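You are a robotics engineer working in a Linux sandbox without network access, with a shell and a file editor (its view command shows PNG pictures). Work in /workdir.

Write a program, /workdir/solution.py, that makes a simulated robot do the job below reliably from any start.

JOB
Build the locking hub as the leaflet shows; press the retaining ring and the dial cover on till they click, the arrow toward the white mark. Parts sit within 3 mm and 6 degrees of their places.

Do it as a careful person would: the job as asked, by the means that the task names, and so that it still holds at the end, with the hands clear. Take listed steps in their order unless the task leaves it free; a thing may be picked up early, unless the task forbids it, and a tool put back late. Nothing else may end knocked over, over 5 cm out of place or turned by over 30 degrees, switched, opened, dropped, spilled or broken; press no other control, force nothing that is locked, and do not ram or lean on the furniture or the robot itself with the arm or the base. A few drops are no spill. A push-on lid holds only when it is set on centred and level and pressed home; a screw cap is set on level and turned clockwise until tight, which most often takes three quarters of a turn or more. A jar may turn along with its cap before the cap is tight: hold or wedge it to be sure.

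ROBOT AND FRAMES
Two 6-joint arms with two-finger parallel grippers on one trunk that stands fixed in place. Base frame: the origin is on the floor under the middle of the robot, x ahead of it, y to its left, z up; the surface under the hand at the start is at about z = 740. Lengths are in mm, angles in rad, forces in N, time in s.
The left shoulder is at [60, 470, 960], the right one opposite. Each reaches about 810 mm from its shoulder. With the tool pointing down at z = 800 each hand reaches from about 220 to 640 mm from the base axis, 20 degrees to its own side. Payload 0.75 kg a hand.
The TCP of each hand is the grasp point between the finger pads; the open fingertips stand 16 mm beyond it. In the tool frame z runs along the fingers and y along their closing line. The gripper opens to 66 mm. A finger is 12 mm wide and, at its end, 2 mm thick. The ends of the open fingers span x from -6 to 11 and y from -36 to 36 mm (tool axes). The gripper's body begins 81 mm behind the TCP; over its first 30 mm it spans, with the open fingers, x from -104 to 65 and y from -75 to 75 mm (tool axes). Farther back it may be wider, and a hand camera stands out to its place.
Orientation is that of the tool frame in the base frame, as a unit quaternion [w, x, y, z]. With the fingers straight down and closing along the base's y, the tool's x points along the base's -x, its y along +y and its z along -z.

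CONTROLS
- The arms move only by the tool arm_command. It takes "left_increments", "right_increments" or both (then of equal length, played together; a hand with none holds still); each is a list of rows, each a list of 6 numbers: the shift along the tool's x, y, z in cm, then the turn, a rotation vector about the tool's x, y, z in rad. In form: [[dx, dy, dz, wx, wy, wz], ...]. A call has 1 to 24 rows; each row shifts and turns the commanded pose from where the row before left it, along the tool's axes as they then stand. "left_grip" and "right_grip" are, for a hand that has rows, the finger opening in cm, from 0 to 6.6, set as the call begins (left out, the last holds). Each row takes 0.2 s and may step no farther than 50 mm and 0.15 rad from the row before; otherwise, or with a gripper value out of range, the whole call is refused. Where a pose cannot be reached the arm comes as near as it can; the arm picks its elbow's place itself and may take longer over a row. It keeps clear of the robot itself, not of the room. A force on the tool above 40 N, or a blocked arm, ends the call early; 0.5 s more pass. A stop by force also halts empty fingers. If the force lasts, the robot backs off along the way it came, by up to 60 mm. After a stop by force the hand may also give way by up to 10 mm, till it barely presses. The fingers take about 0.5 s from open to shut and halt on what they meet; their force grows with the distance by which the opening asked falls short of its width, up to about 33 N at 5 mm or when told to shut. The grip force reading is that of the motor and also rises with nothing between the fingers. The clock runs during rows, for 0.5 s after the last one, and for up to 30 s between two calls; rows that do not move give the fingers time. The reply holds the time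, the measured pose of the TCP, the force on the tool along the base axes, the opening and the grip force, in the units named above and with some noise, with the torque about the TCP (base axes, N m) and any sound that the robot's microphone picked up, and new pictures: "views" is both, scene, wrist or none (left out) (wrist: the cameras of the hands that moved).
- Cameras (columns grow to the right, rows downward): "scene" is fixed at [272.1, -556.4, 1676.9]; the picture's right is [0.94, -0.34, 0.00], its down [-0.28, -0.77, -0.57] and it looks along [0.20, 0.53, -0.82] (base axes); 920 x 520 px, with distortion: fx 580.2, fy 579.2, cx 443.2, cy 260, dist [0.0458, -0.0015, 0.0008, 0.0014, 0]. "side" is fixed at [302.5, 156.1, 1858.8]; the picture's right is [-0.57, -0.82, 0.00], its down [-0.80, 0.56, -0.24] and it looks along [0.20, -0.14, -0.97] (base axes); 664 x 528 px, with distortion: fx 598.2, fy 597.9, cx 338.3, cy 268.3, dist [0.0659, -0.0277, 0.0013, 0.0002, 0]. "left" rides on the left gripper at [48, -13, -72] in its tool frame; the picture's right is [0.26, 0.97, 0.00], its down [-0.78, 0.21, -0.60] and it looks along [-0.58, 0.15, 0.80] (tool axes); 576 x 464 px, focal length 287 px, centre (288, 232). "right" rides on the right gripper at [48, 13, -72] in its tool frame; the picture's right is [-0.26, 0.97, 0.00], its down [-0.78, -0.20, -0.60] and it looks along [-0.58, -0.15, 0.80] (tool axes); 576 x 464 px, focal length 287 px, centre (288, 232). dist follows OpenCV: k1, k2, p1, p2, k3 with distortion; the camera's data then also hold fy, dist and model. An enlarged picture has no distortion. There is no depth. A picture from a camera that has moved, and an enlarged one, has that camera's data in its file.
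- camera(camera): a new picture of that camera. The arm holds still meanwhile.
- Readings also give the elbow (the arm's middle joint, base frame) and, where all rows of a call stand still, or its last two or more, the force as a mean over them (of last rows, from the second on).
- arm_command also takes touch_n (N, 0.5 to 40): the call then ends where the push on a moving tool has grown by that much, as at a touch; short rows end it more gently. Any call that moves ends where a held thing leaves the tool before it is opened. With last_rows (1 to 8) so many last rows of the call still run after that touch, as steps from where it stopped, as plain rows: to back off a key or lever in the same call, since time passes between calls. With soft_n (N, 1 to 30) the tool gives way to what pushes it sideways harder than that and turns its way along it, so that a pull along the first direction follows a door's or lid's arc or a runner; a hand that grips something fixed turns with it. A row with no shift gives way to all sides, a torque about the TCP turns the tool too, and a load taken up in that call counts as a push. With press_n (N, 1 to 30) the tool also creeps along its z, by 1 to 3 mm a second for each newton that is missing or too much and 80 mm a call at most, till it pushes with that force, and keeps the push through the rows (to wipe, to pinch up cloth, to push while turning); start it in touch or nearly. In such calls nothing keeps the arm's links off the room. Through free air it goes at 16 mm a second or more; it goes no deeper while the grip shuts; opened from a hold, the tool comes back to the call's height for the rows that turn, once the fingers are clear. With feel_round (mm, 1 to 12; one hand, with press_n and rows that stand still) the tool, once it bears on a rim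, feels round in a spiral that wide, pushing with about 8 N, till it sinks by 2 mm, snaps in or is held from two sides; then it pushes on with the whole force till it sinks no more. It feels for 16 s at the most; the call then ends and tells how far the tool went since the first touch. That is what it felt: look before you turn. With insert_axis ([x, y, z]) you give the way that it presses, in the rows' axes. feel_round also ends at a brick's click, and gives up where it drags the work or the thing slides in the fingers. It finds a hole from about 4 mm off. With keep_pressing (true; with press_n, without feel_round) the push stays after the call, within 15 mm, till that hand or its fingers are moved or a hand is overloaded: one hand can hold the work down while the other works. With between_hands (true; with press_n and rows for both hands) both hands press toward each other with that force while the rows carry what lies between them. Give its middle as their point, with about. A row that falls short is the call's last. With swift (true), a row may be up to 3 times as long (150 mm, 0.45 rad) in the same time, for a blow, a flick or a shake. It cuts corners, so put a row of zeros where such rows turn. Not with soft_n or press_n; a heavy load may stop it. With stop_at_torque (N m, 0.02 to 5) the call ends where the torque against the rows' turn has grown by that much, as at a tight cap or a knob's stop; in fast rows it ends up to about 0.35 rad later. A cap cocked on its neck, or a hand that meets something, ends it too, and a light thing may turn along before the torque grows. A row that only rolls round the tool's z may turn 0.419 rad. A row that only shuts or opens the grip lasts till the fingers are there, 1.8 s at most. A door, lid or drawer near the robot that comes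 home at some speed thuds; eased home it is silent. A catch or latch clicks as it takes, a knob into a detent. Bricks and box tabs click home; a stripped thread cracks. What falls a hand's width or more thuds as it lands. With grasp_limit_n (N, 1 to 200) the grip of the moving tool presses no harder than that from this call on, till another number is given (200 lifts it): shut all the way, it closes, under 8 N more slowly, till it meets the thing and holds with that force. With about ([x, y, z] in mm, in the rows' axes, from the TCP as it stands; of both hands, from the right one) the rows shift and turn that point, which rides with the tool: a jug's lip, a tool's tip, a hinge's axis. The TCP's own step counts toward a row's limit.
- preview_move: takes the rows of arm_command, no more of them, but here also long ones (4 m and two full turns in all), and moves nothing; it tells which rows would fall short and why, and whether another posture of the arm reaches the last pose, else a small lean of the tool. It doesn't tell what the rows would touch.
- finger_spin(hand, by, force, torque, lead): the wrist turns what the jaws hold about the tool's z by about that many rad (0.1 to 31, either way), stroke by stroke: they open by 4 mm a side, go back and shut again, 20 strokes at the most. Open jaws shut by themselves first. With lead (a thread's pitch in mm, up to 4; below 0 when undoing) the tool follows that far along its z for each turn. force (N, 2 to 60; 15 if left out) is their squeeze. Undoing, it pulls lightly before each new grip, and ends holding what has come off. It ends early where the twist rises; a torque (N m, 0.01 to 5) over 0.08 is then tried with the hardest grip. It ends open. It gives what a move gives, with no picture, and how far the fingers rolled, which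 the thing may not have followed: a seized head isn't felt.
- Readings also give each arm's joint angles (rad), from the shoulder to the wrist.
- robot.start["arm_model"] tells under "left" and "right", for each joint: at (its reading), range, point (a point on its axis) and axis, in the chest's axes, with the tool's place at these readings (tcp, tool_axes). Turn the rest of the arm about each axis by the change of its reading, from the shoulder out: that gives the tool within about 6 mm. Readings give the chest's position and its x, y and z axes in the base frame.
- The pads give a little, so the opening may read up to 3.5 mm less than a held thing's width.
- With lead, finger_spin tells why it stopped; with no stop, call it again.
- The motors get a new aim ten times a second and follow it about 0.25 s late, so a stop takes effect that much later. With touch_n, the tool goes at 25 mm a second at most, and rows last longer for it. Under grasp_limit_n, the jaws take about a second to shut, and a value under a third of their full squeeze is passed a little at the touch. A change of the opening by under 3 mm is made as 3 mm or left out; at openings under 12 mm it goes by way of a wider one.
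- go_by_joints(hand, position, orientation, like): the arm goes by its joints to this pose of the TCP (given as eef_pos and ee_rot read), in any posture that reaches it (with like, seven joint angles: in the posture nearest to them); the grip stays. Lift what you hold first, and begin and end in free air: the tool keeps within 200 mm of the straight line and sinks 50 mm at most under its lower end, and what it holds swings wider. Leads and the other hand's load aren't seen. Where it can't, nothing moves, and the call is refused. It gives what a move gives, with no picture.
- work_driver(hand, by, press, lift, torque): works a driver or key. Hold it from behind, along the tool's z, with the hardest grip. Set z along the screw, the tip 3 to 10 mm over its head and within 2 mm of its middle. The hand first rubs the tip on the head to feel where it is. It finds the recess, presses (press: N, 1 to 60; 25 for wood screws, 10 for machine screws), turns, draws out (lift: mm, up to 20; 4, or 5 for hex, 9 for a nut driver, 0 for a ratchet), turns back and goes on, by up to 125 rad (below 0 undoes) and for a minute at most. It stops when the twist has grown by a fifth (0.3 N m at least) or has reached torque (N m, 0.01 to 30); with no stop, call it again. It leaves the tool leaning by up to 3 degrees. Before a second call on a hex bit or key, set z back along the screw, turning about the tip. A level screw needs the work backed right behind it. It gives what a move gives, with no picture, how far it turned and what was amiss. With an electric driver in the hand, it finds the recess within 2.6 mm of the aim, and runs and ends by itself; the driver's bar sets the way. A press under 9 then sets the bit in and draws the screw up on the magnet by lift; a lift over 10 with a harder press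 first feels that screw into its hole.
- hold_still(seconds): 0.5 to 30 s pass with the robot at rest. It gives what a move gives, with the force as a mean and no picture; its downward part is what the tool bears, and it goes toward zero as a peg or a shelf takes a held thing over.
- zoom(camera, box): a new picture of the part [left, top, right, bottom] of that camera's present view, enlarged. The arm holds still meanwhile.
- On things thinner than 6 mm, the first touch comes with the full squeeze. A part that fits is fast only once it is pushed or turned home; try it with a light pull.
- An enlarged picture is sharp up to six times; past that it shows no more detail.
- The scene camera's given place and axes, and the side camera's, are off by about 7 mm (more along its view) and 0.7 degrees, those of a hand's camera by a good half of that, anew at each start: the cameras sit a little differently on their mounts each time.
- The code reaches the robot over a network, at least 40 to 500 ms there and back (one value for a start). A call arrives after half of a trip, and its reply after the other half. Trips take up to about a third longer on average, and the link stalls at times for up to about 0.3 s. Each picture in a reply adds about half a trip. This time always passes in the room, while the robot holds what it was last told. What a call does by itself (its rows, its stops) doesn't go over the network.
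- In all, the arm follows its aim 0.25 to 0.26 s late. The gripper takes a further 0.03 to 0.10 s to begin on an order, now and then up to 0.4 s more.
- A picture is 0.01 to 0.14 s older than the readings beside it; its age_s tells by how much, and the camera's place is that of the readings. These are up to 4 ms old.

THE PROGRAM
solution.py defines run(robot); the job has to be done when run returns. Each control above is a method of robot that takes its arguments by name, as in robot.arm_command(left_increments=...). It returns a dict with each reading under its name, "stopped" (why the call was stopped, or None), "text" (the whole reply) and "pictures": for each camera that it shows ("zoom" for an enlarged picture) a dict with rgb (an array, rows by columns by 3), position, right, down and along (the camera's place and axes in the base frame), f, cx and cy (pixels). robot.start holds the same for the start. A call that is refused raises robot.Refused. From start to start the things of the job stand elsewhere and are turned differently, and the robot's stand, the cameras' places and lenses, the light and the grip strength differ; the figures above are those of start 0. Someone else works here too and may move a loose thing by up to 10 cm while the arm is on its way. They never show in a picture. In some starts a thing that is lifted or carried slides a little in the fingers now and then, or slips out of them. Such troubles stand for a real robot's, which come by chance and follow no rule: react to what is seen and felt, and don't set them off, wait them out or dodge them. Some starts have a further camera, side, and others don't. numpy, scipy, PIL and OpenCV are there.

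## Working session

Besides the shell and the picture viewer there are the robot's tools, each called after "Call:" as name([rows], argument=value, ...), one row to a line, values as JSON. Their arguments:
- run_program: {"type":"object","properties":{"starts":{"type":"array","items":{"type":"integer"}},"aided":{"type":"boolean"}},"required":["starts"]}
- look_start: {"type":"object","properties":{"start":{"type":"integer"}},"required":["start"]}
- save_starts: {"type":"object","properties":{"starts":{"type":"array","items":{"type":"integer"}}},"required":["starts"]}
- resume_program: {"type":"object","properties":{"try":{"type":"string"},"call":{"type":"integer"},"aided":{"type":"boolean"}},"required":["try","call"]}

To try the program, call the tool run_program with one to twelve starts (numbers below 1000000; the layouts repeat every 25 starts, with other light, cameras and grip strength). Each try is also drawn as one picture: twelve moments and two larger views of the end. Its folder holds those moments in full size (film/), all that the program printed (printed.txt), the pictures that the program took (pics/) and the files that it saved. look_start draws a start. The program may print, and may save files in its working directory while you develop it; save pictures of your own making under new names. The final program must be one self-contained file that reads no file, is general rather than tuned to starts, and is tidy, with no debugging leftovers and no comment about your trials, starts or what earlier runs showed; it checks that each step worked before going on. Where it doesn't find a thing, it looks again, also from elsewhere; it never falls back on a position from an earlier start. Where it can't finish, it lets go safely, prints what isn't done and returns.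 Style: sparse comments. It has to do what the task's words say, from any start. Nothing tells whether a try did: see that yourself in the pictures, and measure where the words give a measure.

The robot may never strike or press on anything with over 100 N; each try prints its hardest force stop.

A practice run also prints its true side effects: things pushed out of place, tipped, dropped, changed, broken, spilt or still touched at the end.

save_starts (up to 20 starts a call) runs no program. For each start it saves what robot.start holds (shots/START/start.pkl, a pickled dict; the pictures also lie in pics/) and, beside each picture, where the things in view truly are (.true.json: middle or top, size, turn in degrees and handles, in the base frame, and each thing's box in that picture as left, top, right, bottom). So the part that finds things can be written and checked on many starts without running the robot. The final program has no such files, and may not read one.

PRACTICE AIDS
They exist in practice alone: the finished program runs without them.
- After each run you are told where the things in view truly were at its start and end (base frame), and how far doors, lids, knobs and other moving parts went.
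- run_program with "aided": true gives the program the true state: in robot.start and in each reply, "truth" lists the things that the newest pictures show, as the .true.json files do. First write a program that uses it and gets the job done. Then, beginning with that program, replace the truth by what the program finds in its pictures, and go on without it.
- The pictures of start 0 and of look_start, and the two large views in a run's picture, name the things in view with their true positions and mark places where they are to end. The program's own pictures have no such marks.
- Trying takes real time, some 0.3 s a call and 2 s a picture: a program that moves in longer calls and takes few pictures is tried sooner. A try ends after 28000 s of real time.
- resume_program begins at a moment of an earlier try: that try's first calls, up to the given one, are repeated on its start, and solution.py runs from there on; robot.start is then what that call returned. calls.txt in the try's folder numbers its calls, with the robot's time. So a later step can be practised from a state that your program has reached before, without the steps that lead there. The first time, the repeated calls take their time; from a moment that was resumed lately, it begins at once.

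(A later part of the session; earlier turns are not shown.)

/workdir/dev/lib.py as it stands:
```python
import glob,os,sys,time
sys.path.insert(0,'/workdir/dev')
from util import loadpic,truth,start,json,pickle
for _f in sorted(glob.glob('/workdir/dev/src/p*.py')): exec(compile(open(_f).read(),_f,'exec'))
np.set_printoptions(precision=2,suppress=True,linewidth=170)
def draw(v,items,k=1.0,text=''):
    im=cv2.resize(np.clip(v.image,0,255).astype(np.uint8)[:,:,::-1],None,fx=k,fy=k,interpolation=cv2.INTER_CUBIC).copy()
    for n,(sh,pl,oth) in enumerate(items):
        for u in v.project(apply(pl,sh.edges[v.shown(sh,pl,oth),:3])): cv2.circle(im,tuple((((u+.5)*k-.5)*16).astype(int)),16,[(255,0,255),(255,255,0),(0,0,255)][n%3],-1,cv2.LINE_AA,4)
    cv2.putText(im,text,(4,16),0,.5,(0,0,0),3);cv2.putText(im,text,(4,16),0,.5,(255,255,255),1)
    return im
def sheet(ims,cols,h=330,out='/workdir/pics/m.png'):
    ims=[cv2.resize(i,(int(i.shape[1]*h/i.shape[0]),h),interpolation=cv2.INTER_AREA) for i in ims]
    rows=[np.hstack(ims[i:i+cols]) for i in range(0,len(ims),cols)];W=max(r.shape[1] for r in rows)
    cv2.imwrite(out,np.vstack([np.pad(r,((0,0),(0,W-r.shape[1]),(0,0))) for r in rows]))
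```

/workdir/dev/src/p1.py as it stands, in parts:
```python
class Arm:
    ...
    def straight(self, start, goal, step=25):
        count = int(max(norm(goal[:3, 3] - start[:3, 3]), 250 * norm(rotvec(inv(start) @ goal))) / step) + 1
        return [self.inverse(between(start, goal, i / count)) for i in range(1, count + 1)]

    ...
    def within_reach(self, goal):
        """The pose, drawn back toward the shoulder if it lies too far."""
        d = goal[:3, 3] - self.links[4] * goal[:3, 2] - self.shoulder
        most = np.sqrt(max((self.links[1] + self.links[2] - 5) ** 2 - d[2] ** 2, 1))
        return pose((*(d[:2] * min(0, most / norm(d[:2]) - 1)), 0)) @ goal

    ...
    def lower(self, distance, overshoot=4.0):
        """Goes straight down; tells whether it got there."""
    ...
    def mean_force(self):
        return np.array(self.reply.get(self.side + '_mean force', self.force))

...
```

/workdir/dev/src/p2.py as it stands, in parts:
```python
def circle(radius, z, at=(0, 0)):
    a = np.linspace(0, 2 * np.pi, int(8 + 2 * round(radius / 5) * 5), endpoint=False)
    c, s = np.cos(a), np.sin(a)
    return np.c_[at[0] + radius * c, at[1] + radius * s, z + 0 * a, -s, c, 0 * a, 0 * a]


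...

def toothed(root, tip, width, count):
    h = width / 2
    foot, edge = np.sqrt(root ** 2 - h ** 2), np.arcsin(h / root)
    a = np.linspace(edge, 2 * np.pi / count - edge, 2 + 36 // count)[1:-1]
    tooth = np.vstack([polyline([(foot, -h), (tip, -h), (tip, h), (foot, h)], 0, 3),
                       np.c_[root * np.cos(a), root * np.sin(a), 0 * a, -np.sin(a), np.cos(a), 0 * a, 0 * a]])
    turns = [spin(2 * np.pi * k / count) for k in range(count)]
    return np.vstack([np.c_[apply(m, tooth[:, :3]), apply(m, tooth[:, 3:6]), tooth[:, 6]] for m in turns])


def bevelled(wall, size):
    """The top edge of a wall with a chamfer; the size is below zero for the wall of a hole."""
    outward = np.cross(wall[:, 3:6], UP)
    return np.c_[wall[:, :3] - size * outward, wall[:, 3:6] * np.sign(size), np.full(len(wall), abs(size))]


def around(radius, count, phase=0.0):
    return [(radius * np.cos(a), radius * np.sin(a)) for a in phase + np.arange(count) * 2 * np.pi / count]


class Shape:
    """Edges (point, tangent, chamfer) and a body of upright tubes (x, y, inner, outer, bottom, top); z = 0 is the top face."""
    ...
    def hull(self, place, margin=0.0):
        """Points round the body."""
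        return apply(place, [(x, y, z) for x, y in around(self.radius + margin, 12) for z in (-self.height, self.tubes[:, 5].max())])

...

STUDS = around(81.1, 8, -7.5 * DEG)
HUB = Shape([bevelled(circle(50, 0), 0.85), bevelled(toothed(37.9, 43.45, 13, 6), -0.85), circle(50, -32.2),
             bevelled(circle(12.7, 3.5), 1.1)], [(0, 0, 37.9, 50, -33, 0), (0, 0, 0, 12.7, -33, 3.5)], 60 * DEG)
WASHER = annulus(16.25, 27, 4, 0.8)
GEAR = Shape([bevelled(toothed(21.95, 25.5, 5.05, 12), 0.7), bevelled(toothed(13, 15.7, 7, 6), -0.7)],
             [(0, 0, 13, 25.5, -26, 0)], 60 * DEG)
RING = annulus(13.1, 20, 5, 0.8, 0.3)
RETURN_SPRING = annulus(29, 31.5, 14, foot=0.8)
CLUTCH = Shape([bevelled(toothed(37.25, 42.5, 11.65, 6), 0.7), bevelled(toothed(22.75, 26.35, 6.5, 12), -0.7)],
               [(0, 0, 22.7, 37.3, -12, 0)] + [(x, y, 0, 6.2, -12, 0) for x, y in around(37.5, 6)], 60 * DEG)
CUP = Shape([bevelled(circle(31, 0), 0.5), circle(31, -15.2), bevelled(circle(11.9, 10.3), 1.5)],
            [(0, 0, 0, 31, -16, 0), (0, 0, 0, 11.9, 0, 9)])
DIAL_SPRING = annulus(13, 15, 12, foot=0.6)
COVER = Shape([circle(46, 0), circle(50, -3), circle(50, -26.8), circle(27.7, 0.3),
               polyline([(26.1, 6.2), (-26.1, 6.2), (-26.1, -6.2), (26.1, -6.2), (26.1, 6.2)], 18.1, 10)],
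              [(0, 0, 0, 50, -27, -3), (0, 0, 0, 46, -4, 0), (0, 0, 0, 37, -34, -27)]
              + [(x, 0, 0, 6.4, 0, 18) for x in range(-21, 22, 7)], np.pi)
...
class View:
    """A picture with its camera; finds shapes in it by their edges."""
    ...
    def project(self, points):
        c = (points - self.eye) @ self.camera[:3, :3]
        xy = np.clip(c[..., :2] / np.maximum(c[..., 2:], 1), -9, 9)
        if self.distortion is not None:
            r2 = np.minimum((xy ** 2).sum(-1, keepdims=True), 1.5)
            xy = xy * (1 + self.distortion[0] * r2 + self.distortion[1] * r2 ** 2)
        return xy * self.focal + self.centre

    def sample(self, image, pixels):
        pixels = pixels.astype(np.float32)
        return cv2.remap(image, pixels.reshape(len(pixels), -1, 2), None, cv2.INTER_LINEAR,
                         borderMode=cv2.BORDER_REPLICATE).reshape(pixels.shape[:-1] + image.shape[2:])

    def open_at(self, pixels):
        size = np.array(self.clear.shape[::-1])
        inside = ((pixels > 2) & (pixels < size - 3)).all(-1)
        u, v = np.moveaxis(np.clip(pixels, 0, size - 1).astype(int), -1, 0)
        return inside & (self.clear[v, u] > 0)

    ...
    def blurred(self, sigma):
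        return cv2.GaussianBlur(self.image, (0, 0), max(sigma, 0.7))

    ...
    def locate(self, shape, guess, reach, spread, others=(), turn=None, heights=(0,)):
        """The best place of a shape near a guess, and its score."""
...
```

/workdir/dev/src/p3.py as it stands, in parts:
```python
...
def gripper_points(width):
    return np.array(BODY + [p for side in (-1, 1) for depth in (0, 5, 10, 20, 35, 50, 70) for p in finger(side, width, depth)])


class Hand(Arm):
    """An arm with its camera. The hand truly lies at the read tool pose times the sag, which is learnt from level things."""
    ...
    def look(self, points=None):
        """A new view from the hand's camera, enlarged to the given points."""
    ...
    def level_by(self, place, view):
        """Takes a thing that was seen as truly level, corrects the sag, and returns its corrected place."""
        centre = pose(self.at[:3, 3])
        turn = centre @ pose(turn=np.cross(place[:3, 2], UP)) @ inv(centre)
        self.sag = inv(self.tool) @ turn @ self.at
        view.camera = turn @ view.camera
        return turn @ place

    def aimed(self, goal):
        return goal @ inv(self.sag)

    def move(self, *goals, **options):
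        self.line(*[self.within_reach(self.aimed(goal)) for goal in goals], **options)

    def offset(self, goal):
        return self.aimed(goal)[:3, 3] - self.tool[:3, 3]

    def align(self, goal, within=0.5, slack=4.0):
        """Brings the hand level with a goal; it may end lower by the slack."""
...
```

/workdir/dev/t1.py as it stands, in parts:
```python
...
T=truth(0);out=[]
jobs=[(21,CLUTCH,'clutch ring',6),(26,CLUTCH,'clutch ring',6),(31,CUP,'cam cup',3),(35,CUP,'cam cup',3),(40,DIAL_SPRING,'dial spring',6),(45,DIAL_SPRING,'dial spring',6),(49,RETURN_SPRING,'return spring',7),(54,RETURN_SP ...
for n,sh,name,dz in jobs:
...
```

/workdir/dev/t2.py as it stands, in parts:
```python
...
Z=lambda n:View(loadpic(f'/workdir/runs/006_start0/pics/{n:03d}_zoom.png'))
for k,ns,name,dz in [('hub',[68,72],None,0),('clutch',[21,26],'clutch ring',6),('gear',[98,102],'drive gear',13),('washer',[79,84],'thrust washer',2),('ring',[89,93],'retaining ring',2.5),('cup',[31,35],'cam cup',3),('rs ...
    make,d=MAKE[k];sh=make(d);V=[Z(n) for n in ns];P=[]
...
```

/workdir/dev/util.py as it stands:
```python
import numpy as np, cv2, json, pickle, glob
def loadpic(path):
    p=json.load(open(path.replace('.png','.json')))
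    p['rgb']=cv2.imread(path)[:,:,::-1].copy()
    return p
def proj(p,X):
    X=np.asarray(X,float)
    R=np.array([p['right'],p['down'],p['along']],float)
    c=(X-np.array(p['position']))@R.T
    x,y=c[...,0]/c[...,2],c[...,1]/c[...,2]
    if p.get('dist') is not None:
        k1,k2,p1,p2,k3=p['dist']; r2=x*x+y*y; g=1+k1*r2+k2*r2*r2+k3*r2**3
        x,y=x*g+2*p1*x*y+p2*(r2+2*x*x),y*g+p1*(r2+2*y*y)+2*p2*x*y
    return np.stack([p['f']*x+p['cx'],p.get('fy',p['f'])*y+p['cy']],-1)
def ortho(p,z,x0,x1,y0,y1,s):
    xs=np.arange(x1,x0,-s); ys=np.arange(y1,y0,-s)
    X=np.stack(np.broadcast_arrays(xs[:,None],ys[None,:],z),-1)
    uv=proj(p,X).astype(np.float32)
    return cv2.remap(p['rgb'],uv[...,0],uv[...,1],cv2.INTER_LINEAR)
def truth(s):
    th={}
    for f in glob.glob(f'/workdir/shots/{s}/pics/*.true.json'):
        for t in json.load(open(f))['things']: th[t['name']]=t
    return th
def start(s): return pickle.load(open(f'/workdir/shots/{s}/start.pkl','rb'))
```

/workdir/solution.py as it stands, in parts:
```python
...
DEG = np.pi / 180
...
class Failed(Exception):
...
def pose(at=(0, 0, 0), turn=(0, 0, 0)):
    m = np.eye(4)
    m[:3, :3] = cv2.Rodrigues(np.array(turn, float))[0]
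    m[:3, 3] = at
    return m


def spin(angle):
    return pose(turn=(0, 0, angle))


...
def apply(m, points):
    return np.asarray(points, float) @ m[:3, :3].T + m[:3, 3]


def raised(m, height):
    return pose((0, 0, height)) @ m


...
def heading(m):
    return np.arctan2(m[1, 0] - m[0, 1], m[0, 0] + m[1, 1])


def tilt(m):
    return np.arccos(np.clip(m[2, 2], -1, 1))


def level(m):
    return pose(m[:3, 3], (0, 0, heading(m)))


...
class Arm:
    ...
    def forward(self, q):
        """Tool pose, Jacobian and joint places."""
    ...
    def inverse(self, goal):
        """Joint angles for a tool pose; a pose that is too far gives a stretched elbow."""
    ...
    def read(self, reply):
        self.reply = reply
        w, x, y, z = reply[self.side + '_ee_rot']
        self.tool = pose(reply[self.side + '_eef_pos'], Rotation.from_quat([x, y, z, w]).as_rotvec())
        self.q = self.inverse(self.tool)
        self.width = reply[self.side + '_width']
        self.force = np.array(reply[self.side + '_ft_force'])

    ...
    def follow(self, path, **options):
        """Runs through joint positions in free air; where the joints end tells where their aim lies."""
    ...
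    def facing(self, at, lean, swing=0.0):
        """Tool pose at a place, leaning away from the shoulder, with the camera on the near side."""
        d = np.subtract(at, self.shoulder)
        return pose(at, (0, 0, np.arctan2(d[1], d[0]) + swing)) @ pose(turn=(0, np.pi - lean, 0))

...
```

```bash
cd /workdir/dev; df -h /workdir | tail -1; python3 - <<'E'
s=open('src/p2.py').read()
s=s.replace("def toothed(root, tip, width, count):","def toothed(root, tip, width, count, phase=0.0):").replace("turns = [spin(2 * np.pi * k / count)","turns = [spin(phase + 2 * np.pi * k / count)")
s=s.replace("STUDS = around(81.1, 8, -7.5 * DEG)","STUDS = around(81.1, 8, 22.5 * DEG)").replace("toothed(37.9, 43.45, 13, 6), -0.85)","toothed(37.9, 43.45, 13, 6, 30 * DEG), -0.85)")
s=s.replace("WASHER = annulus","""STUDDED_HUB = Shape([HUB.edges] + [bevelled(circle(6.8, -23, at), 1.8) for at in STUDS],
                    list(HUB.tubes) + [(x, y, 0, 6.8, -56, -24) for x, y in STUDS], np.pi)
WASHER = annulus""")
open('src/p2.py','w').write(s)
E
cat > src/p4.py <<'E'

TABLE = 740.0
RIM = TABLE + 90
LEANS = np.array([-20, -10, 0, 8, 14, 19, 24, 29, 34, 39]) * DEG
ANY_WAY = np.arange(0, 360, 15) * DEG


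class Part:
    """A part, how it is gripped, and the heights of its top face over the hub's rim as it goes in."""

    def __init__(self, name, shape, width, depth, entry, release, seat, ways=ANY_WAY, turns=ANY_WAY, handle=0.0,
                 wall=0.0, push=None, clicks=False):
        self.name, self.shape, self.width, self.depth, self.handle, self.wall = name, shape, width, depth, handle, wall
        self.entry, self.release, self.seat, self.push, self.clicks = entry, release, seat, push, clicks
        self.ways, self.turns = ways, turns
        self.opening = min(66, width + (14 if wall else 18))
        self.place = None

    def grasp(self, way, lean):
        """The hand's pose in the part's frame."""
        hand = pose(turn=(0, np.pi - lean, 0))
        face = apply(hand, [(x, 0, 16 - t) for t in np.arange(0, 20, 0.25)
                            for x in np.linspace(-1.45 - 0.326 * t, 8.1 + 0.2 * t, 20)])
        lowest = face[:, 2].min()
        middle = face[face[:, 2] < lowest + self.depth, 0].mean()
        return spin(way) @ pose((-middle, -self.wall, self.handle - self.depth - lowest)) @ hand


def sixths(phase):
    return (np.arange(0, 360, 60) + phase) * DEG


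def make_parts():
    return [
        Part('thrust washer', WASHER, 54, 3.8, entry=7.5, release=-3, seat=-29),
        Part('drive gear', GEAR, 51, 11, entry=29.5, release=5, seat=-3, ways=ANY_WAY[1::2], turns=sixths(30), push=36),
        Part('retaining ring', RING, 40, 4.6, entry=8.5, release=3, seat=2, push=31, clicks=True),
        Part('return spring', RETURN_SPRING, 63, 6.5, entry=14, release=3.5, seat=-19),
        Part('clutch ring', CLUTCH, 15, 6, entry=12, release=8.5, seat=-7, ways=sixths(0), turns=sixths(30), wall=30, push=58),
        Part('cam cup', CUP, 24, 8, entry=16, release=10, seat=9, handle=10),
        Part('dial spring', DIAL_SPRING, 30, 7, entry=31, release=22, seat=21, push=26),
        Part('dial cover', COVER, 13, 13, entry=34, release=27, seat=27, ways=(0, np.pi), turns=(0,), handle=18, clicks=True),
    ]


def clearance(points, posts):
    """The least distance from points to upright posts (x, y, radius, top)."""
    near = posts[norm(posts[:, :2] - points[:, :2].mean(0), axis=1) < posts[:, 2] + 200]
    beside = np.hypot(points[:, :1] - near[:, 0], points[:, 1:2] - near[:, 1]) - near[:, 2]
    above = points[:, 2:] - near[:, 3]
    return np.where(np.minimum(beside, above) > 0, np.hypot(beside, above), np.maximum(beside, above)).min(initial=99)


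def strain(hand, goal):
    """A cost for the arm's posture at a pose and a little above it."""
    _, _, _, forearm, pitch, roll = hand.inverse(goal)
    bend = hand.inverse(raised(goal, 20))[2]
    barred = bend < 0.25 or pitch < 0.15 or pitch > 2.1 or abs(forearm) > 2.3 or abs(roll) > 2.75
    return (100 * barred + (max(0, 0.6 - bend) / 0.14) ** 2 + (max(0, 0.45 - pitch) / 0.12) ** 2
            + forearm ** 2 + (roll / 1.5) ** 2 + (np.arccos(-goal[2, 2]) / 0.45) ** 2)


class Planner:
    """Chooses grasps and paths among the things on the table."""

    def __init__(self, hands, parts):
        self.hands, self.parts = hands, parts
        self.hub = None
        self.board = np.zeros((0, 4))

    def posts(self, without=None):
        x, y, z = self.hub[:3, 3]
        posts = [(x, y, 50, z + 4), (x, y, 97, z - 55)]
        posts += [(*apply(self.hub, (u, v, 0))[:2], 7, z - 23) for u, v in STUDS]
        posts += [(*apply(self.hub, (u, v, 0))[:2], 22, z - 76) for u in (-86, -60, 60, 86) for v in (-86, -60, 60, 86)]
        for part in self.parts:
            if part is not without and part.place is not None:
                posts += [(*apply(part.place, (u, v, 0))[:2], r, part.place[2, 3] + top + r * np.sin(tilt(part.place)))
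                          for u, v, _, r, _, top in part.shape.tubes]
        return np.vstack([posts, self.board])

    def cost(self, hand, goal, width, posts):
        cost = strain(hand, goal)
        if cost < 100:
            points = apply(goal, gripper_points(width))
            cost += (max(0, 9 - clearance(points, posts)) / 2.5) ** 2
            cost += (max(0, TABLE + 12 - points[:len(BODY), 2].min()) / 3) ** 2
        return cost

    def picks(self, hand, part, place, posts):
        """The grasps of a part that a hand can take, with their costs."""
        found = []
        for lean in LEANS:
            base = part.grasp(0, lean)
            for way in part.ways:
                cost = self.cost(hand, place @ spin(way) @ base, part.opening, posts)
                if cost < 100:
                    found.append((cost, spin(way) @ base, lean))
        return sorted(found, key=lambda pick: pick[0])

    def best_turn(self, part, grasp):
        """The cost and the turn of the easiest way to set a grasped part in."""
        over = raised(self.hub, part.entry)
        return min((strain(self.hands['right'], over @ spin(turn) @ grasp), turn) for turn in part.turns)

    def direct(self, part, place, posts):
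        best = 200.0, None
        for cost, grasp, lean in self.picks(self.hands['right'], part, place, posts):
            if cost < best[0]:
                best = min(best, (cost + self.best_turn(part, grasp)[0], grasp), key=lambda way: way[0])
        return best

    def free_spots(self, part, posts):
        spots = []
        for x in range(260, 640, 20):
            for y in range(-480, 200, 20):
                room = (np.hypot(posts[:, 0] - x, posts[:, 1] - y) - posts[:, 2]).min() - part.shape.radius
                reach = [norm(hand.shoulder[:2] - (x, y)) for hand in self.hands.values()]
                if room > 15:
                    spots.append((max(0, 60 - room) / 10 + abs(reach[1] - 530) / 25, max(0, reach[0] - 560) / 25, x, y))
        chosen = []
        for key in (lambda spot: spot[0] + spot[1], lambda spot: spot[0]):
            count = len(chosen) + 5
            for spot in sorted(spots, key=key):
                if len(chosen) < count and all(norm(np.subtract(spot[2:], other)) > 45 for other in chosen):
                    chosen.append(spot[2:])
        return chosen

    def plan(self, part):
        """The hand and grasp to take a part with, and a place to set it down at first if it can't go in from there."""
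        posts = self.posts(part)
        cost, grasp = self.direct(part, part.place, posts)
        best = cost, self.hands['right'], grasp, None
        if cost < 9:
            return best[1:]
        picks = [(cost, hand, grasp) for hand in self.hands.values()
                 for cost, grasp, _ in self.picks(hand, part, part.place, posts)[:8]]
        period = np.diff(part.turns)[0] if len(part.turns) > 1 else 2 * np.pi
        for x, y in self.free_spots(part, posts):
            for turn in np.arange(0, period - 0.01, 15 * DEG):
                spot = pose((x, y, TABLE + part.shape.height), (0, 0, turn))
                onward = 5 + self.direct(part, spot, posts)[0]
                for cost, hand, grasp in picks:
                    for again in part.turns:
                        if onward + cost < best[0]:
                            put = self.cost(hand, spot @ spin(again) @ grasp, part.opening, posts)
                            best = min(best, (onward + cost + put, hand, grasp, spot @ spin(again)), key=lambda way: way[0])
        if best[2] is None:
            raise Failed(f'the {part.name} is out of reach')
        return best[1:]

    def travel(self, hand, *goals):
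        """Takes a hand over everything to the first goal and straight on through the others."""
        points = gripper_points(hand.width)
        part, grip = hand.held or (None, None)
        if part:
            points = np.vstack([points, part.shape.hull(grip)])
        posts = np.vstack([self.posts(part), (*hand.shoulder[:2], 2000, TABLE)])
        goals = [hand.within_reach(hand.aimed(goal)) for goal in goals]
        for height in np.arange(min(hand.tool[2, 3], goals[0][2, 3]), 1060, 15):
            start, end = (hand.within_reach(raised(m, max(0, height - m[2, 3]))) for m in (hand.tool, goals[0]))
            a, b = hand.inverse(start), hand.inverse(end)
            count = int(max(abs(b - a)[:3].max() / 0.06, abs(b - a).sum() / 0.14)) + 1
            across = [a + (b - a) * i / count for i in range(count + 1)]
            if min(clearance(apply(hand.forward(q)[0], points), posts) for q in across) > 18:
                break
        path = hand.straight(hand.tool, start) + across[1:]
        hand.follow(path + [q for m, n in zip([end] + goals, goals) for q in hand.straight(m, n, 20)])

E
cat > src/p5.py <<'E'

class Again(Exception):
    """A step didn't work and is worth another try."""


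class Job(Planner):
    def __init__(self, robot):
        super().__init__({side: Hand(robot, side) for side in ('left', 'right')}, make_parts())
        self.robot, self.right = robot, self.hands['right']
        self.done = []

    def park(self, hand):
        home = hand.facing(hand.shoulder + (230, -0.1 * hand.shoulder[1], 30), 0)
        if norm(hand.offset(home)) > 40:
            self.travel(hand, home)

    def use(self, hand):
        for other in self.hands.values():
            if other is not hand:
                self.park(other)

    def viewpoint(self, hand, place, distance):
        """A pose from which the hand's camera looks down on a place."""
        lean = np.interp(norm(place[:2, 3] - hand.shoulder[:2]), (400, 750), (-5 * DEG, 25 * DEG))
        return hand.facing(place[:3, 3], lean) @ pose((8, 0, -distance))

    def find_hub(self):
        hand = self.right
        self.travel(hand, self.viewpoint(hand, self.hub, 110))
        view = hand.look()
        score, place = view.locate(HUB, self.hub, 60, (15, 15, 15, 0.1))
        if score < 0.5:
            raise Failed('the hub was not found')
        place = hand.level_by(place, view)
        self.hub = max((place @ spin(turn) for turn in sixths(0)), key=lambda m: whiteness(view, m))

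    def see_hub(self, view, hidden_by=()):
        others = list(hidden_by) + [(part.shape, self.seated(part)) for part in self.done]
        score, place = view.locate(STUDDED_HUB, self.hub, 12, (5, 5, 5, 0.03), others, turn=0.05)
        if score < 0.45:
            raise Again('the hub is not in sight')
        self.hub = self.right.level_by(place, view)

    def seated(self, part):
        return self.hub @ pose((0, 0, part.seat), (0, 0, part.turns[0]))

    def see(self, hand, part, reach, turn=None):
        """Measures a part where it lies."""
        view = hand.look(part.shape.hull(part.place, reach))
        spread = min(2 + reach / 2, 12)
        score, place = view.locate(part.shape, part.place, reach, (spread, spread, spread, 0.04 if reach < 20 else 0.12),
                                   turn=turn, heights=(0,) if reach < 20 else (0, 8, -8))
        if score < 0.5:
            raise Again(f'the {part.name} is not where it was')
        if part.shape is COVER and reach >= 20:
            place = max((place, place @ spin(np.pi)), key=lambda m: arrow(view, m))
        part.place = hand.level_by(place, view) if tilt(place) < (8 if reach >= 20 else 3) * DEG else place

    def see_held(self, hand, view, others=()):
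        part, grip = hand.held
        if abs(hand.width - part.width) > 5:
            raise Again(f'the {part.name} is not in the fingers')
        score, place = view.locate(part.shape, hand.at @ grip, 4, (2, 2, 2, 0.05), others, turn=0.06)
        if score < 0.45:
            raise Again(f'the {part.name} has slipped')
        hand.held = part, inv(hand.at) @ place

    def pick(self, hand, part, grasp):
        def goal(height):
            return raised(part.place @ grasp, height)

        self.travel(hand, goal(part.depth + 28))
        hand.grip(part.opening)
        self.see(hand, part, 12, 0.1)
        hand.align(goal(part.depth + 8), 1.0)
        self.see(hand, part, 5, 0.05)
        hand.align(goal(part.depth + 5), 0.5 if part.width > 60 else 0.8)
        hand.lower(-hand.offset(goal(0))[2])
        self.see(hand, part, 4, 0.05)
        error = apply(inv(part.place @ grasp), hand.at[:3, 3])
        if hand.offset(goal(0))[2] < -0.7:
            hand.lower(-hand.offset(goal(0))[2])
        hand.held = part, inv(hand.at) @ part.place
        hand.grip(0)
        hand.move(raised(hand.at, 12), raised(hand.at, 30), step=10)
        self.see_held(hand, hand.look(part.shape.hull(hand.at @ hand.held[1], 6)))

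    def let_go(self, hand, opening):
        part, grip = hand.held
        part.place, hand.held = hand.at @ grip, None
        hand.grip(opening)
        hand.move(raised(hand.at, 12), raised(hand.at, 35), step=10)

    def put_down(self, hand, spot):
        part, grip = hand.held
        self.travel(hand, raised(spot, 40) @ inv(grip), raised(spot, 15) @ inv(grip))
        hand.lower(30, 3)
        self.let_go(hand, part.opening)
        part.place = level(part.place)

    def fetch(self, part):
        for _ in range(4):
            hand = self.plan(part)[0]
            self.use(hand)
            self.travel(hand, self.viewpoint(hand, part.place, 100))
            hand.grip(66)
            self.see(hand, part, 50)
            hand, grasp, spot = self.plan(part)
            self.use(hand)
            self.pick(hand, part, grasp)
            if spot is None:
                return
            self.put_down(hand, spot)
        raise Failed(f'the {part.name} could not be brought to the hub')

    def watch(self):
        """Measures the hub and the held part in one picture."""
        hand = self.right
        part, grip = hand.held
        around_hub = apply(self.hub, [(x, y, 0) for x, y in around(85 if part.shape is COVER else 55, 12)])
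        view = hand.look(np.vstack([around_hub, part.shape.hull(hand.at @ grip, 5)]))
        self.see_held(hand, view, [(HUB, self.hub)])
        self.see_hub(view, [(part.shape, hand.at @ hand.held[1])])
        return inv(self.hub) @ hand.at @ hand.held[1]

    def insert(self, part):
        hand = self.right
        turn = self.best_turn(part, inv(hand.held[1]))[1]

        def goal(height):
            return self.hub @ pose((0, 0, height), (0, 0, turn)) @ inv(hand.held[1])

        self.travel(hand, goal(part.entry + 30))
        self.watch()
        for _ in range(3):
            for within in (1.0, 0.5):
                hand.align(goal(part.entry + 6), within)
                now = self.watch()
                if norm(now[:2, 3]) < 0.5 and tilt(now) < 1.5 * DEG:
                    break
            hand.align(goal(part.entry + 4), 0.5)
            hand.lower(-hand.offset(goal(part.release))[2])
            now = self.watch()
            if now[2, 3] < part.release + (4 if part.clicks else 2):
                break
            hand.move(raised(hand.at, 12), step=6)
        else:
            raise Failed(f'the {part.name} does not go in')
        if part.shape is COVER:
            self.press()
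        self.let_go(hand, part.width + 4)
        if part.shape is RING:
            self.push(part)
            self.press()
            hand.move(raised(hand.at, 12), raised(hand.at, 35), step=10)
        part.place = self.seated(part)
        self.check(part)

    def push(self, part):
        hand = self.right
        hand.grip(part.push)
        grasp = min((part.grasp(way, lean) for way in ANY_WAY for lean in LEANS[2:]),
                    key=lambda g: strain(hand, raised(self.hub, part.seat) @ g))
        tips = apply(grasp, [(x, 0, 16) for x in (-1.45, 8.1)])
        lowest = tips[tips[:, 2].argmin()]
        grasp = pose(-lowest) @ grasp
        self.travel(hand, raised(self.hub, 25) @ grasp)
        self.see_hub(hand.look(HUB.hull(self.hub, 5)), [(part.shape, part.place)])
        hand.align(raised(self.hub, part.place[2, 3] - self.hub[2, 3] + 6) @ grasp)
        hand.lower(12)

    def press(self):
        hand = self.right
        for force in (12, 20, 27, 32, 35):
            hand.press(force)
            if hand.reply['stopped'] or 'click' in hand.reply['text']:
                break

    def check(self, part):
        hand = self.right
        self.travel(hand, self.viewpoint(hand, self.hub, 70))
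        hand.grip(66)
        view = hand.look(HUB.hull(self.hub, 10))
        self.see_hub(view, [(part.shape, part.place)])
        others = [(HUB, self.hub)] + [(other.shape, self.seated(other)) for other in self.done]
        score, place = view.locate(part.shape, self.seated(part), 5, (2, 2, 2, 0.03), others, turn=0.05)
        print(part.name, 'seat', score, (inv(self.hub) @ place)[:3, 3], tilt(inv(self.hub) @ place) / DEG)

    def build(self):
        self.survey()
        self.use(self.right)
        self.find_hub()
        for part in self.parts:
            self.fetch(part)
            self.insert(part)
            self.done.append(part)
        self.park(self.right)


def brightness(view, place, points):
    pixels = view.project(apply(place, points))
    return np.where(view.open_at(pixels), view.sample(view.blurred(1), pixels).min(1), np.nan)


def whiteness(view, hub):
    """How much the white mark stands out on the hub's side where this pose has it."""
    if apply(inv(hub), view.eye)[0] < 60:
        return 0
    stripe, left, right = (np.median(brightness(view, hub, [(50 * np.cos(a), 50 * np.sin(a), -z) for z in range(4, 24, 2)]))
                           for a in (0, 0.16, -0.16))
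    return np.nan_to_num(stripe - max(left, right))


def arrow(view, cover):
    return np.nanmean(brightness(view, cover, [(x, y, 18.1) for x in range(9, 17) for y in (-1, 0, 1)]))


def run(robot):
    Job(robot).build()
E
cat > dbg.py <<'E'

import pickle,functools,time,os,traceback
np.set_printoptions(precision=2,suppress=True,linewidth=170)
_VIS=[];_S={'n':0,'job':None,'calls':0}
_NAMES={id(v):k for k,v in list(globals().items()) if isinstance(v,Shape)}
def _log(*a):
    with open('log.txt','a') as f: print(*a,file=f)
_loc=View.locate
def _locate(self,shape,guess,reach,spread,others=(),**k):
    t=time.time();s,m=_loc(self,shape,guess,reach,spread,others,**k)
    if not hasattr(self,'png'): self.png=cv2.imencode('.jpg',self.image.astype(np.uint8),[1,98,cv2.IMWRITE_JPEG_SAMPLING_FACTOR,cv2.IMWRITE_JPEG_SAMPLING_FACTOR_444])[1]
    d={a:b for a,b in self.__dict__.items() if a not in('image','clear','cache')};d['clear']=np.packbits(self.clear)
    with open('vis.pkl','ab') as f: pickle.dump(dict(view=d,shape=_NAMES[id(shape)],guess=guess,reach=reach,spread=spread,others=[(_NAMES[id(a)],b) for a,b in others],k=k,score=s,place=m,call=_S['calls']),f)
    _log('   v%d %s r%g %.2f'%(_S['n'],_NAMES[id(shape)],reach,s),m[:3,3].round(1),'d',(m-guess)[:3,3].round(1),'tilt',(m[:2,2]/DEG).round(1),'yaw %.1f %.1fs'%(heading(m)/DEG,time.time()-t));_S['n']+=1
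    return s,m
View.locate=_locate
def _wrap(cls,name,post=None):
    f=getattr(cls,name)
    def g(self,*a,**k):
        if post is None: _log('%d'%_S['calls'],name,*[getattr(x,'name',getattr(x,'side','')) for x in a])
        c=_S['calls'];r=f(self,*a,**k)
        if post: _log('  %d'%_S['calls'],name,'(%d)'%(_S['calls']-c),post(self,r,*a))
        return r
    setattr(cls,name,g)
def _pose(m): return '%s tilt %s yaw %.1f'%(m[:3,3].round(1),(m[:2,2]/DEG).round(1),heading(m)/DEG)
for _n in ('pick','put_down','insert','push','check','find_hub'):
    if hasattr(Job,_n): _wrap(Job,_n)
_wrap(Job,'watch',lambda s,r:_pose(r))
_wrap(Planner,'plan',lambda s,r,p:'%s lean %.0f q %s spot %s'%(r[0].side,np.arccos(-r[1][2,2])/DEG,r[0].inverse(p.place@r[1]),None if r[2] is None else r[2][:2,3]))
_wrap(Hand,'align',lambda s,r,g,*a:'%s'%s.offset(g).round(1))
_wrap(Hand,'calibrate',lambda s,r,*a:s.mount)
_wrap(Arm,'lower',lambda s,r,d,*a:'%.1f %s z %.1f F %s'%(d,r,s.tool[2,3],s.force))
_wrap(Arm,'press',lambda s,r,f:'%s F %s at %s %s'%(f,s.mean_force(),s.tool[:3,3],s.reply['stopped']))
_wrap(Arm,'grip',lambda s,r,w:'%.0f -> %.1f'%(w,s.width))
class _Robot:
    def __init__(s,r): s.r=r;s.start=r.start;s.Refused=r.Refused;s.truth={}
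    def __getattr__(s,n):
        def f(**k):
            _S['calls']+=1;r=getattr(s.r,n)(**k)
            for l in r['text'].split('\n'):
                if any(w in l for w in('sound','click','thud','heard','stopped in','fell short','left the','short')): _log('  %d !!'%_S['calls'],l[:230])
            for t in _things(r): s.truth[t['name']]=t
            return r
        return f
def _things(r):
    t=r.get('truth') or []
    return t.get('things',[]) if isinstance(t,dict) else t
_run=run
def run(robot):
    try: _run(_Robot(robot))
    except Exception: _log(traceback.format_exc());print(traceback.format_exc()[-400:])
E
cat > stub.py <<'E'

def _survey(self):
    T={t['name']:t for t in _things(self.robot.start)}
    for p in self.parts:
        t=T[p.name];c=np.array(t.get('middle',t.get('centre')),float);p.place=pose(c+[0,0,p.shape.height/2-p.handle/2])
    v=View(self.robot.start['pictures']['side']);s,self.hub=v.locate(HUB,pose((560,-140,830),(0,0,np.pi)),150,(5,5,.1,.001),turn=.1)
    self.hub=pose((*self.hub[:2,3],830),(0,0,np.pi))
Job.survey=_survey
E
cat > mk.sh <<'E'
#!/bin/sh
cd /workdir/dev; cat src/p*.py "$@" > ../solution.py
E
chmod +x mk.sh; ./mk.sh dbg.py stub.py
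cat > vis.py <<'E'
from lib import *
def load(run):
    L=[];f=open(glob.glob(f'/workdir/runs/{run}*/vis.pkl')[0],'rb')
    while True:
        try: L.append(pickle.load(f))
        except EOFError: return L
def view(r):
    v=View.__new__(View);v.__dict__.update(r['view']);v.image=cv2.imdecode(v.png,1).astype(np.float32);v.cache={}
    v.clear=np.unpackbits(v.clear)[:v.image.shape[0]*v.image.shape[1]].reshape(v.image.shape[:2]);return v
def oth(r): return [(globals()[a],b) for a,b in r['others']]
def show(r,n,place=None):
    return draw(view(r),[(globals()[r['shape']],r['place'] if place is None else place,oth(r))],text='%s %s %.2f'%(n,r['shape'],r['score']))
if __name__=='__main__':
    L=load(sys.argv[1]);ids=[]
    for a in sys.argv[2:]:
        ids+=list(range(int(a.split(':')[0]),int(a.split(':')[1])+1)) if ':' in a else [int(a)]
    ids=[i for i in ids if i<len(L)]
    sheet([show(L[i],i) for i in ids],min(4,len(ids)) if len(ids)>6 else min(3,len(ids)),320 if len(ids)>6 else 440)
E
```

```text
/dev/vda        252G  1.6G   80G   2% /
```

Call:
run_program(starts=[0], aided=true)

```text
start 0: the program ran to its end; ended at 83 s after 49 calls; force stops 0; side effects: none; picture: runs/012_start0/film.png
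truly, at the start (base frame, mm): thrust washer middle [539.0, 275.0, 762.0], turned -65.0 degrees; drive gear middle [576.0, 364.0, 759.0], turned -170.0 degrees; return spring middle [374.0, -4.0, 747.0], turned -129.0 degrees; dial spring middle [412.0, -87.0, 746.0], turned -127.0 degrees; clutch ring middle [498.0, -266.0, 746.0], turned 100.0 degrees; cam cup middle [380.0, -301.0, 753.0], turned -125.0 degrees; retaining ring middle [577.0, 193.0, 762.0], turned -65.0 degrees; dial cover middle [651.0, -325.0, 766.0], turned -162.0 degrees
truly, at the end (base frame, mm): thrust washer middle [261.0, 145.0, 742.0], turned -109.0 degrees; drive gear middle [580.0, 363.0, 758.0], turned -166.0 degrees; return spring middle [374.0, -4.0, 747.0], turned -129.0 degrees; dial spring middle [412.0, -87.0, 746.0], turned -127.0 degrees; clutch ring middle [498.0, -266.0, 746.0], turned 100.0 degrees; cam cup middle [380.0, -301.0, 753.0], turned -125.0 degrees; retaining ring middle [570.0, 188.0, 762.0], turned -72.0 degrees; dial cover middle [651.0, -325.0, 766.0], turned -162.0 degrees; parts board middle [610.0, 247.0, 750.0], turned -74.0 degrees
a,**k)
                    ~^^^^^^^^^^^^^
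  File "solution.py", line 841, in pick
    self.see_held(hand, hand.look(part.shape.hull(hand.at @ hand.held[1], 6)))
    ~~~~~~~~~~~~~^^^^^^^^^^^^^^^^^^^^^^^^^^^^^^^^^^^^^^^^^^^^^^^^^^^^^^^^^^^^^
  File "solution.py", line 817, in see_held
    raise Again(f'the {part.name} is not in the fingers')
<run_path>.Again: the thrust washer is not in the fingers
```

```bash
cd /workdir; cat $(ls -d runs/* | tail -1)/log.txt
```

```text
   v0 HUB r150 0.83 [557.3 -51.3 830. ] d [-2.7 88.7  0. ] tilt [-0.  0.] yaw -179.4 0.1s
2 find_hub
  4 calibrate (0) [-1.02 -0.09  3.84]
   v1 HUB r60 0.85 [560.9 -47.4 827.3] d [ 3.5  3.9 -2.7] tilt [-1.  -0.1] yaw -180.0 0.2s
  4 plan (0) left lean 0 q [-0.39 -0.56  1.07  0.    1.06 -0.12] spot [260. 140.]
  8 grip (1) 66 -> 66.0
  9 calibrate (0) [ 1.38 -1.27  0.44]
   v2 WASHER r50 0.90 [538.6 272.  762.3] d [-0.4 -3.  -1.7] tilt [-0.   2.8] yaw 0.0 0.1s
  9 plan (0) left lean 0 q [-0.38 -0.56  1.08 -0.    1.05 -0.12] spot [260. 140.]
9 pick left thrust washer 
  11 grip (1) 66 -> 66.0
   v3 WASHER r12 0.91 [539.  275.5 763.4] d [ 0.4 -1.3  1.4] tilt [ 1.1 -0.6] yaw 0.0 0.1s
  13 align (1) [ 0.7 -0.4 -0.2]
   v4 WASHER r5 0.92 [539.6 275.2 763.5] d [-0.2  0.1  0.1] tilt [ 0.1 -0.1] yaw 0.0 0.0s
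  16 align (2) [ 0.5 -0.1  1. ]
  19 lower (3) 7.8 False z 778.2 F [ 2.2 -2.   2.5]
   v5 WASHER r4 0.91 [539.6 274.9 764. ] d [-0.  -0.2  0.5] tilt [-0.   0.1] yaw 0.0 0.0s
  21 lower (1) 2.0 True z 776.3 F [ 0.2 -0.2  2.7]
  22 grip (1) 0 -> 51.1
   v6 WASHER r4 0.91 [539.6 275.5 797.4] d [-0.1  0.1  0.4] tilt [ 0.5 -0.1] yaw 0.1 0.0s
24 put_down left 
  28 lower (3) 30.0 False z 759.1 F [-2.8  3.7 10.7]
  29 grip (1) 66 -> 65.2
  30 plan (0) right lean 24 q [ 1.25 -0.34  0.75  0.03  0.74 -0.07] spot None
  34 grip (1) 66 -> 66.0
   v7 WASHER r50 0.89 [258.3 149.2 741.5] d [-1.4  5.7 -5.6] tilt [ 0.4 -0. ] yaw -45.4 0.1s
  35 plan (0) right lean 24 q [ 1.25 -0.31  0.7   0.03  0.76 -0.06] spot None
35 pick right thrust washer 
  37 grip (1) 66 -> 66.0
   v8 WASHER r12 0.86 [258.2 149.3 742.7] d [-0.8  0.1  1.1] tilt [-0.1  0.2] yaw -45.4 0.1s
  40 align (2) [ 0.  -0.2  0.1]
   v9 WASHER r5 0.85 [258. 149. 743.] d [-0.1 -0.5  0.3] tilt [0.2 0.1] yaw -45.4 0.0s
  41 align (0) [ 0.  -0.7 -2.6]
  43 lower (2) 11.4 False z 768.5 F [ -4.5 -11.    2.5]
   v10 WASHER r4 0.84 [258.1 149.1 743. ] d [-0.  0. -0.] tilt [-0.1  0. ] yaw -45.4 0.0s
  46 lower (2) 11.4 False z 768.5 F [ -4.4 -11.4   2.5]
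  47 grip (1) 0 -> 0.0
Traceback (most recent call last):
  File "solution.py", line 1024, in run
    try: _run(_Robot(robot))
         ~~~~^^^^^^^^^^^^^^^
  File "solution.py", line 974, in run
    Job(robot).build()
    ~~~~~~~~~~~~~~~~^^
  File "solution.py", line 949, in build
    self.fetch(part)
    ~~~~~~~~~~^^^^^^
  File "solution.py", line 865, in fetch
    self.pick(hand, part, grasp)
    ~~~~~~~~~^^^^^^^^^^^^^^^^^^^
  File "solution.py", line 995, in g
    c=_S['calls'];r=f(self,*a,**k)
                    ~^^^^^^^^^^^^^
  File "solution.py", line 841, in pick
    self.see_held(hand, hand.look(part.shape.hull(hand.at @ hand.held[1], 6)))
    ~~~~~~~~~~~~~^^^^^^^^^^^^^^^^^^^^^^^^^^^^^^^^^^^^^^^^^^^^^^^^^^^^^^^^^^^^^
  File "solution.py", line 817, in see_held
    raise Again(f'the {part.name} is not in the fingers')
<run_path>.Again: the thrust washer is not in the fingers
```

```bash
cd /workdir/dev; python3 vis.py 012 3:10; cat > e7.py <<'E'
def run(robot):
    print(robot.start['text'])
E
./mk.sh e7.py
```

```text
(no output)
```

View /workdir/pics/m.png

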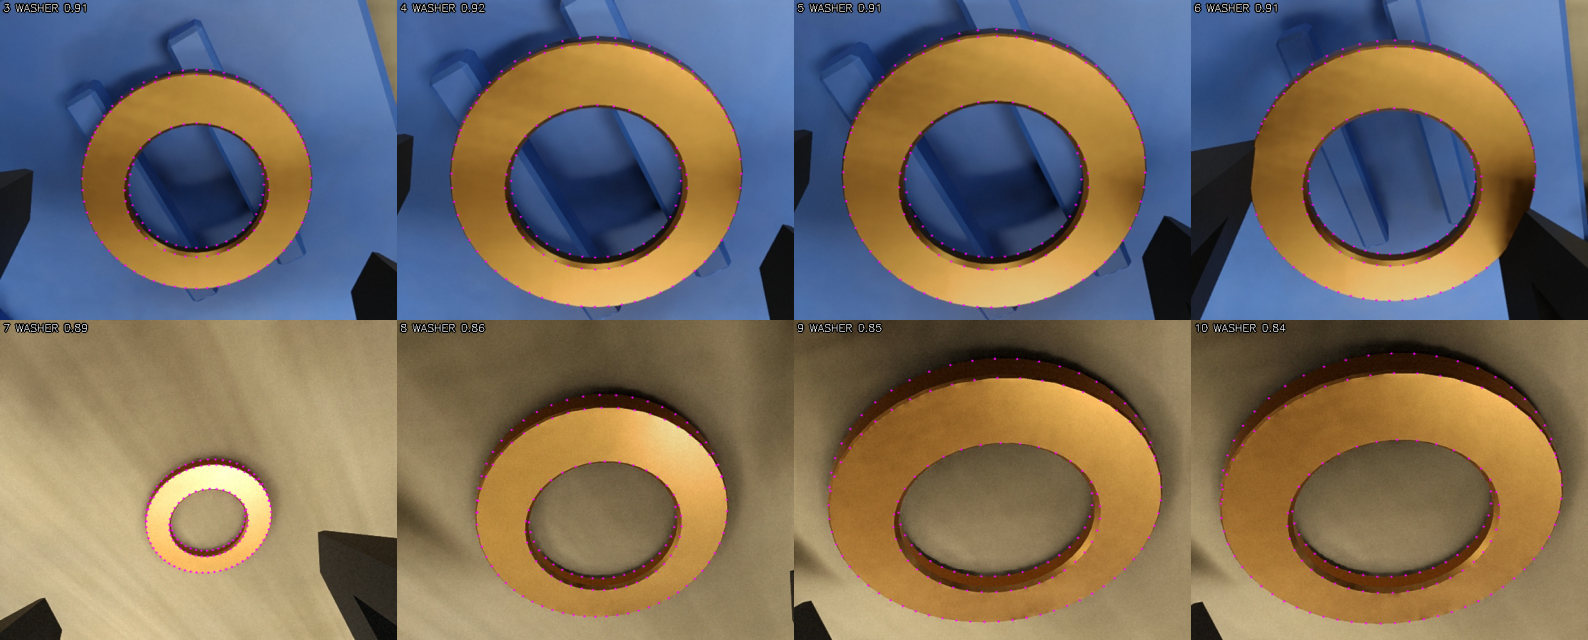

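Call:
resume_program(try="012_start0", call=46)

```text
start 0: the program ran to its end; ended at 80 s after 0 calls; force stops 0; side effects: none; picture: runs/013_start0/film.png
truly, at the start (base frame, mm): thrust washer middle [539.0, 275.0, 762.0], turned -65.0 degrees; drive gear middle [576.0, 364.0, 759.0], turned -170.0 degrees; return spring middle [374.0, -4.0, 747.0], turned -129.0 degrees; dial spring middle [412.0, -87.0, 746.0], turned -127.0 degrees; clutch ring middle [498.0, -266.0, 746.0], turned 100.0 degrees; cam cup middle [380.0, -301.0, 753.0], turned -125.0 degrees; retaining ring middle [577.0, 193.0, 762.0], turned -65.0 degrees; dial cover middle [651.0, -325.0, 766.0], turned -162.0 degrees
truly, at the end (base frame, mm): thrust washer middle [261.0, 145.0, 742.0], turned -109.0 degrees; drive gear middle [580.0, 363.0, 758.0], turned -166.0 degrees; return spring middle [374.0, -4.0, 747.0], turned -129.0 degrees; dial spring middle [412.0, -87.0, 746.0], turned -127.0 degrees; clutch ring middle [498.0, -266.0, 746.0], turned 100.0 degrees; cam cup middle [380.0, -301.0, 753.0], turned -125.0 degrees; retaining ring middle [570.0, 188.0, 762.0], turned -72.0 degrees; dial cover middle [651.0, -325.0, 766.0], turned -162.0 degrees; parts board middle [610.0, 247.0, 750.0], turned -74.0 degrees
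time_s: 79.6
left_eef_pos: [290.1, 423.0, 991.7]
left_ee_rot: [-0.003, 0.097, 0.995, -0.025]
left_ft_force: [6.6, -2.1, 0.3]
left_moment: [0.03, -0.23, -0.01]
left_width: 66.0
left_gripper_force: 0.0
left_joint angles: [0.159, -0.38, 0.0, 2.185, 0.052, 1.342, -0.049]
left_elbow: [4.0, 479.0, 1261.0]
right_eef_pos: [257.8, 148.7, 768.5]
right_ee_rot: [0.172, -0.595, 0.776, 0.123]
right_ft_force: [-3.8, -11.3, 2.6]
right_moment: [0.2, -0.03, -0.02]
right_width: 66.0
right_gripper_force: 0.3
right_joint angles: [1.258, 1.037, 0.0, 0.915, 0.012, 0.764, -0.058]
right_elbow: [149.0, -195.1, 1061.9]
right joints allow a turn about the tool's z of: [2.269, 0.0]
chest position: [-0.0, -0.1, 960.0]
chest axes: [[1.0, 0.0, 0.0], [0.0, 1.0, 0.0], [0.0, 0.0, 1.0]]
```

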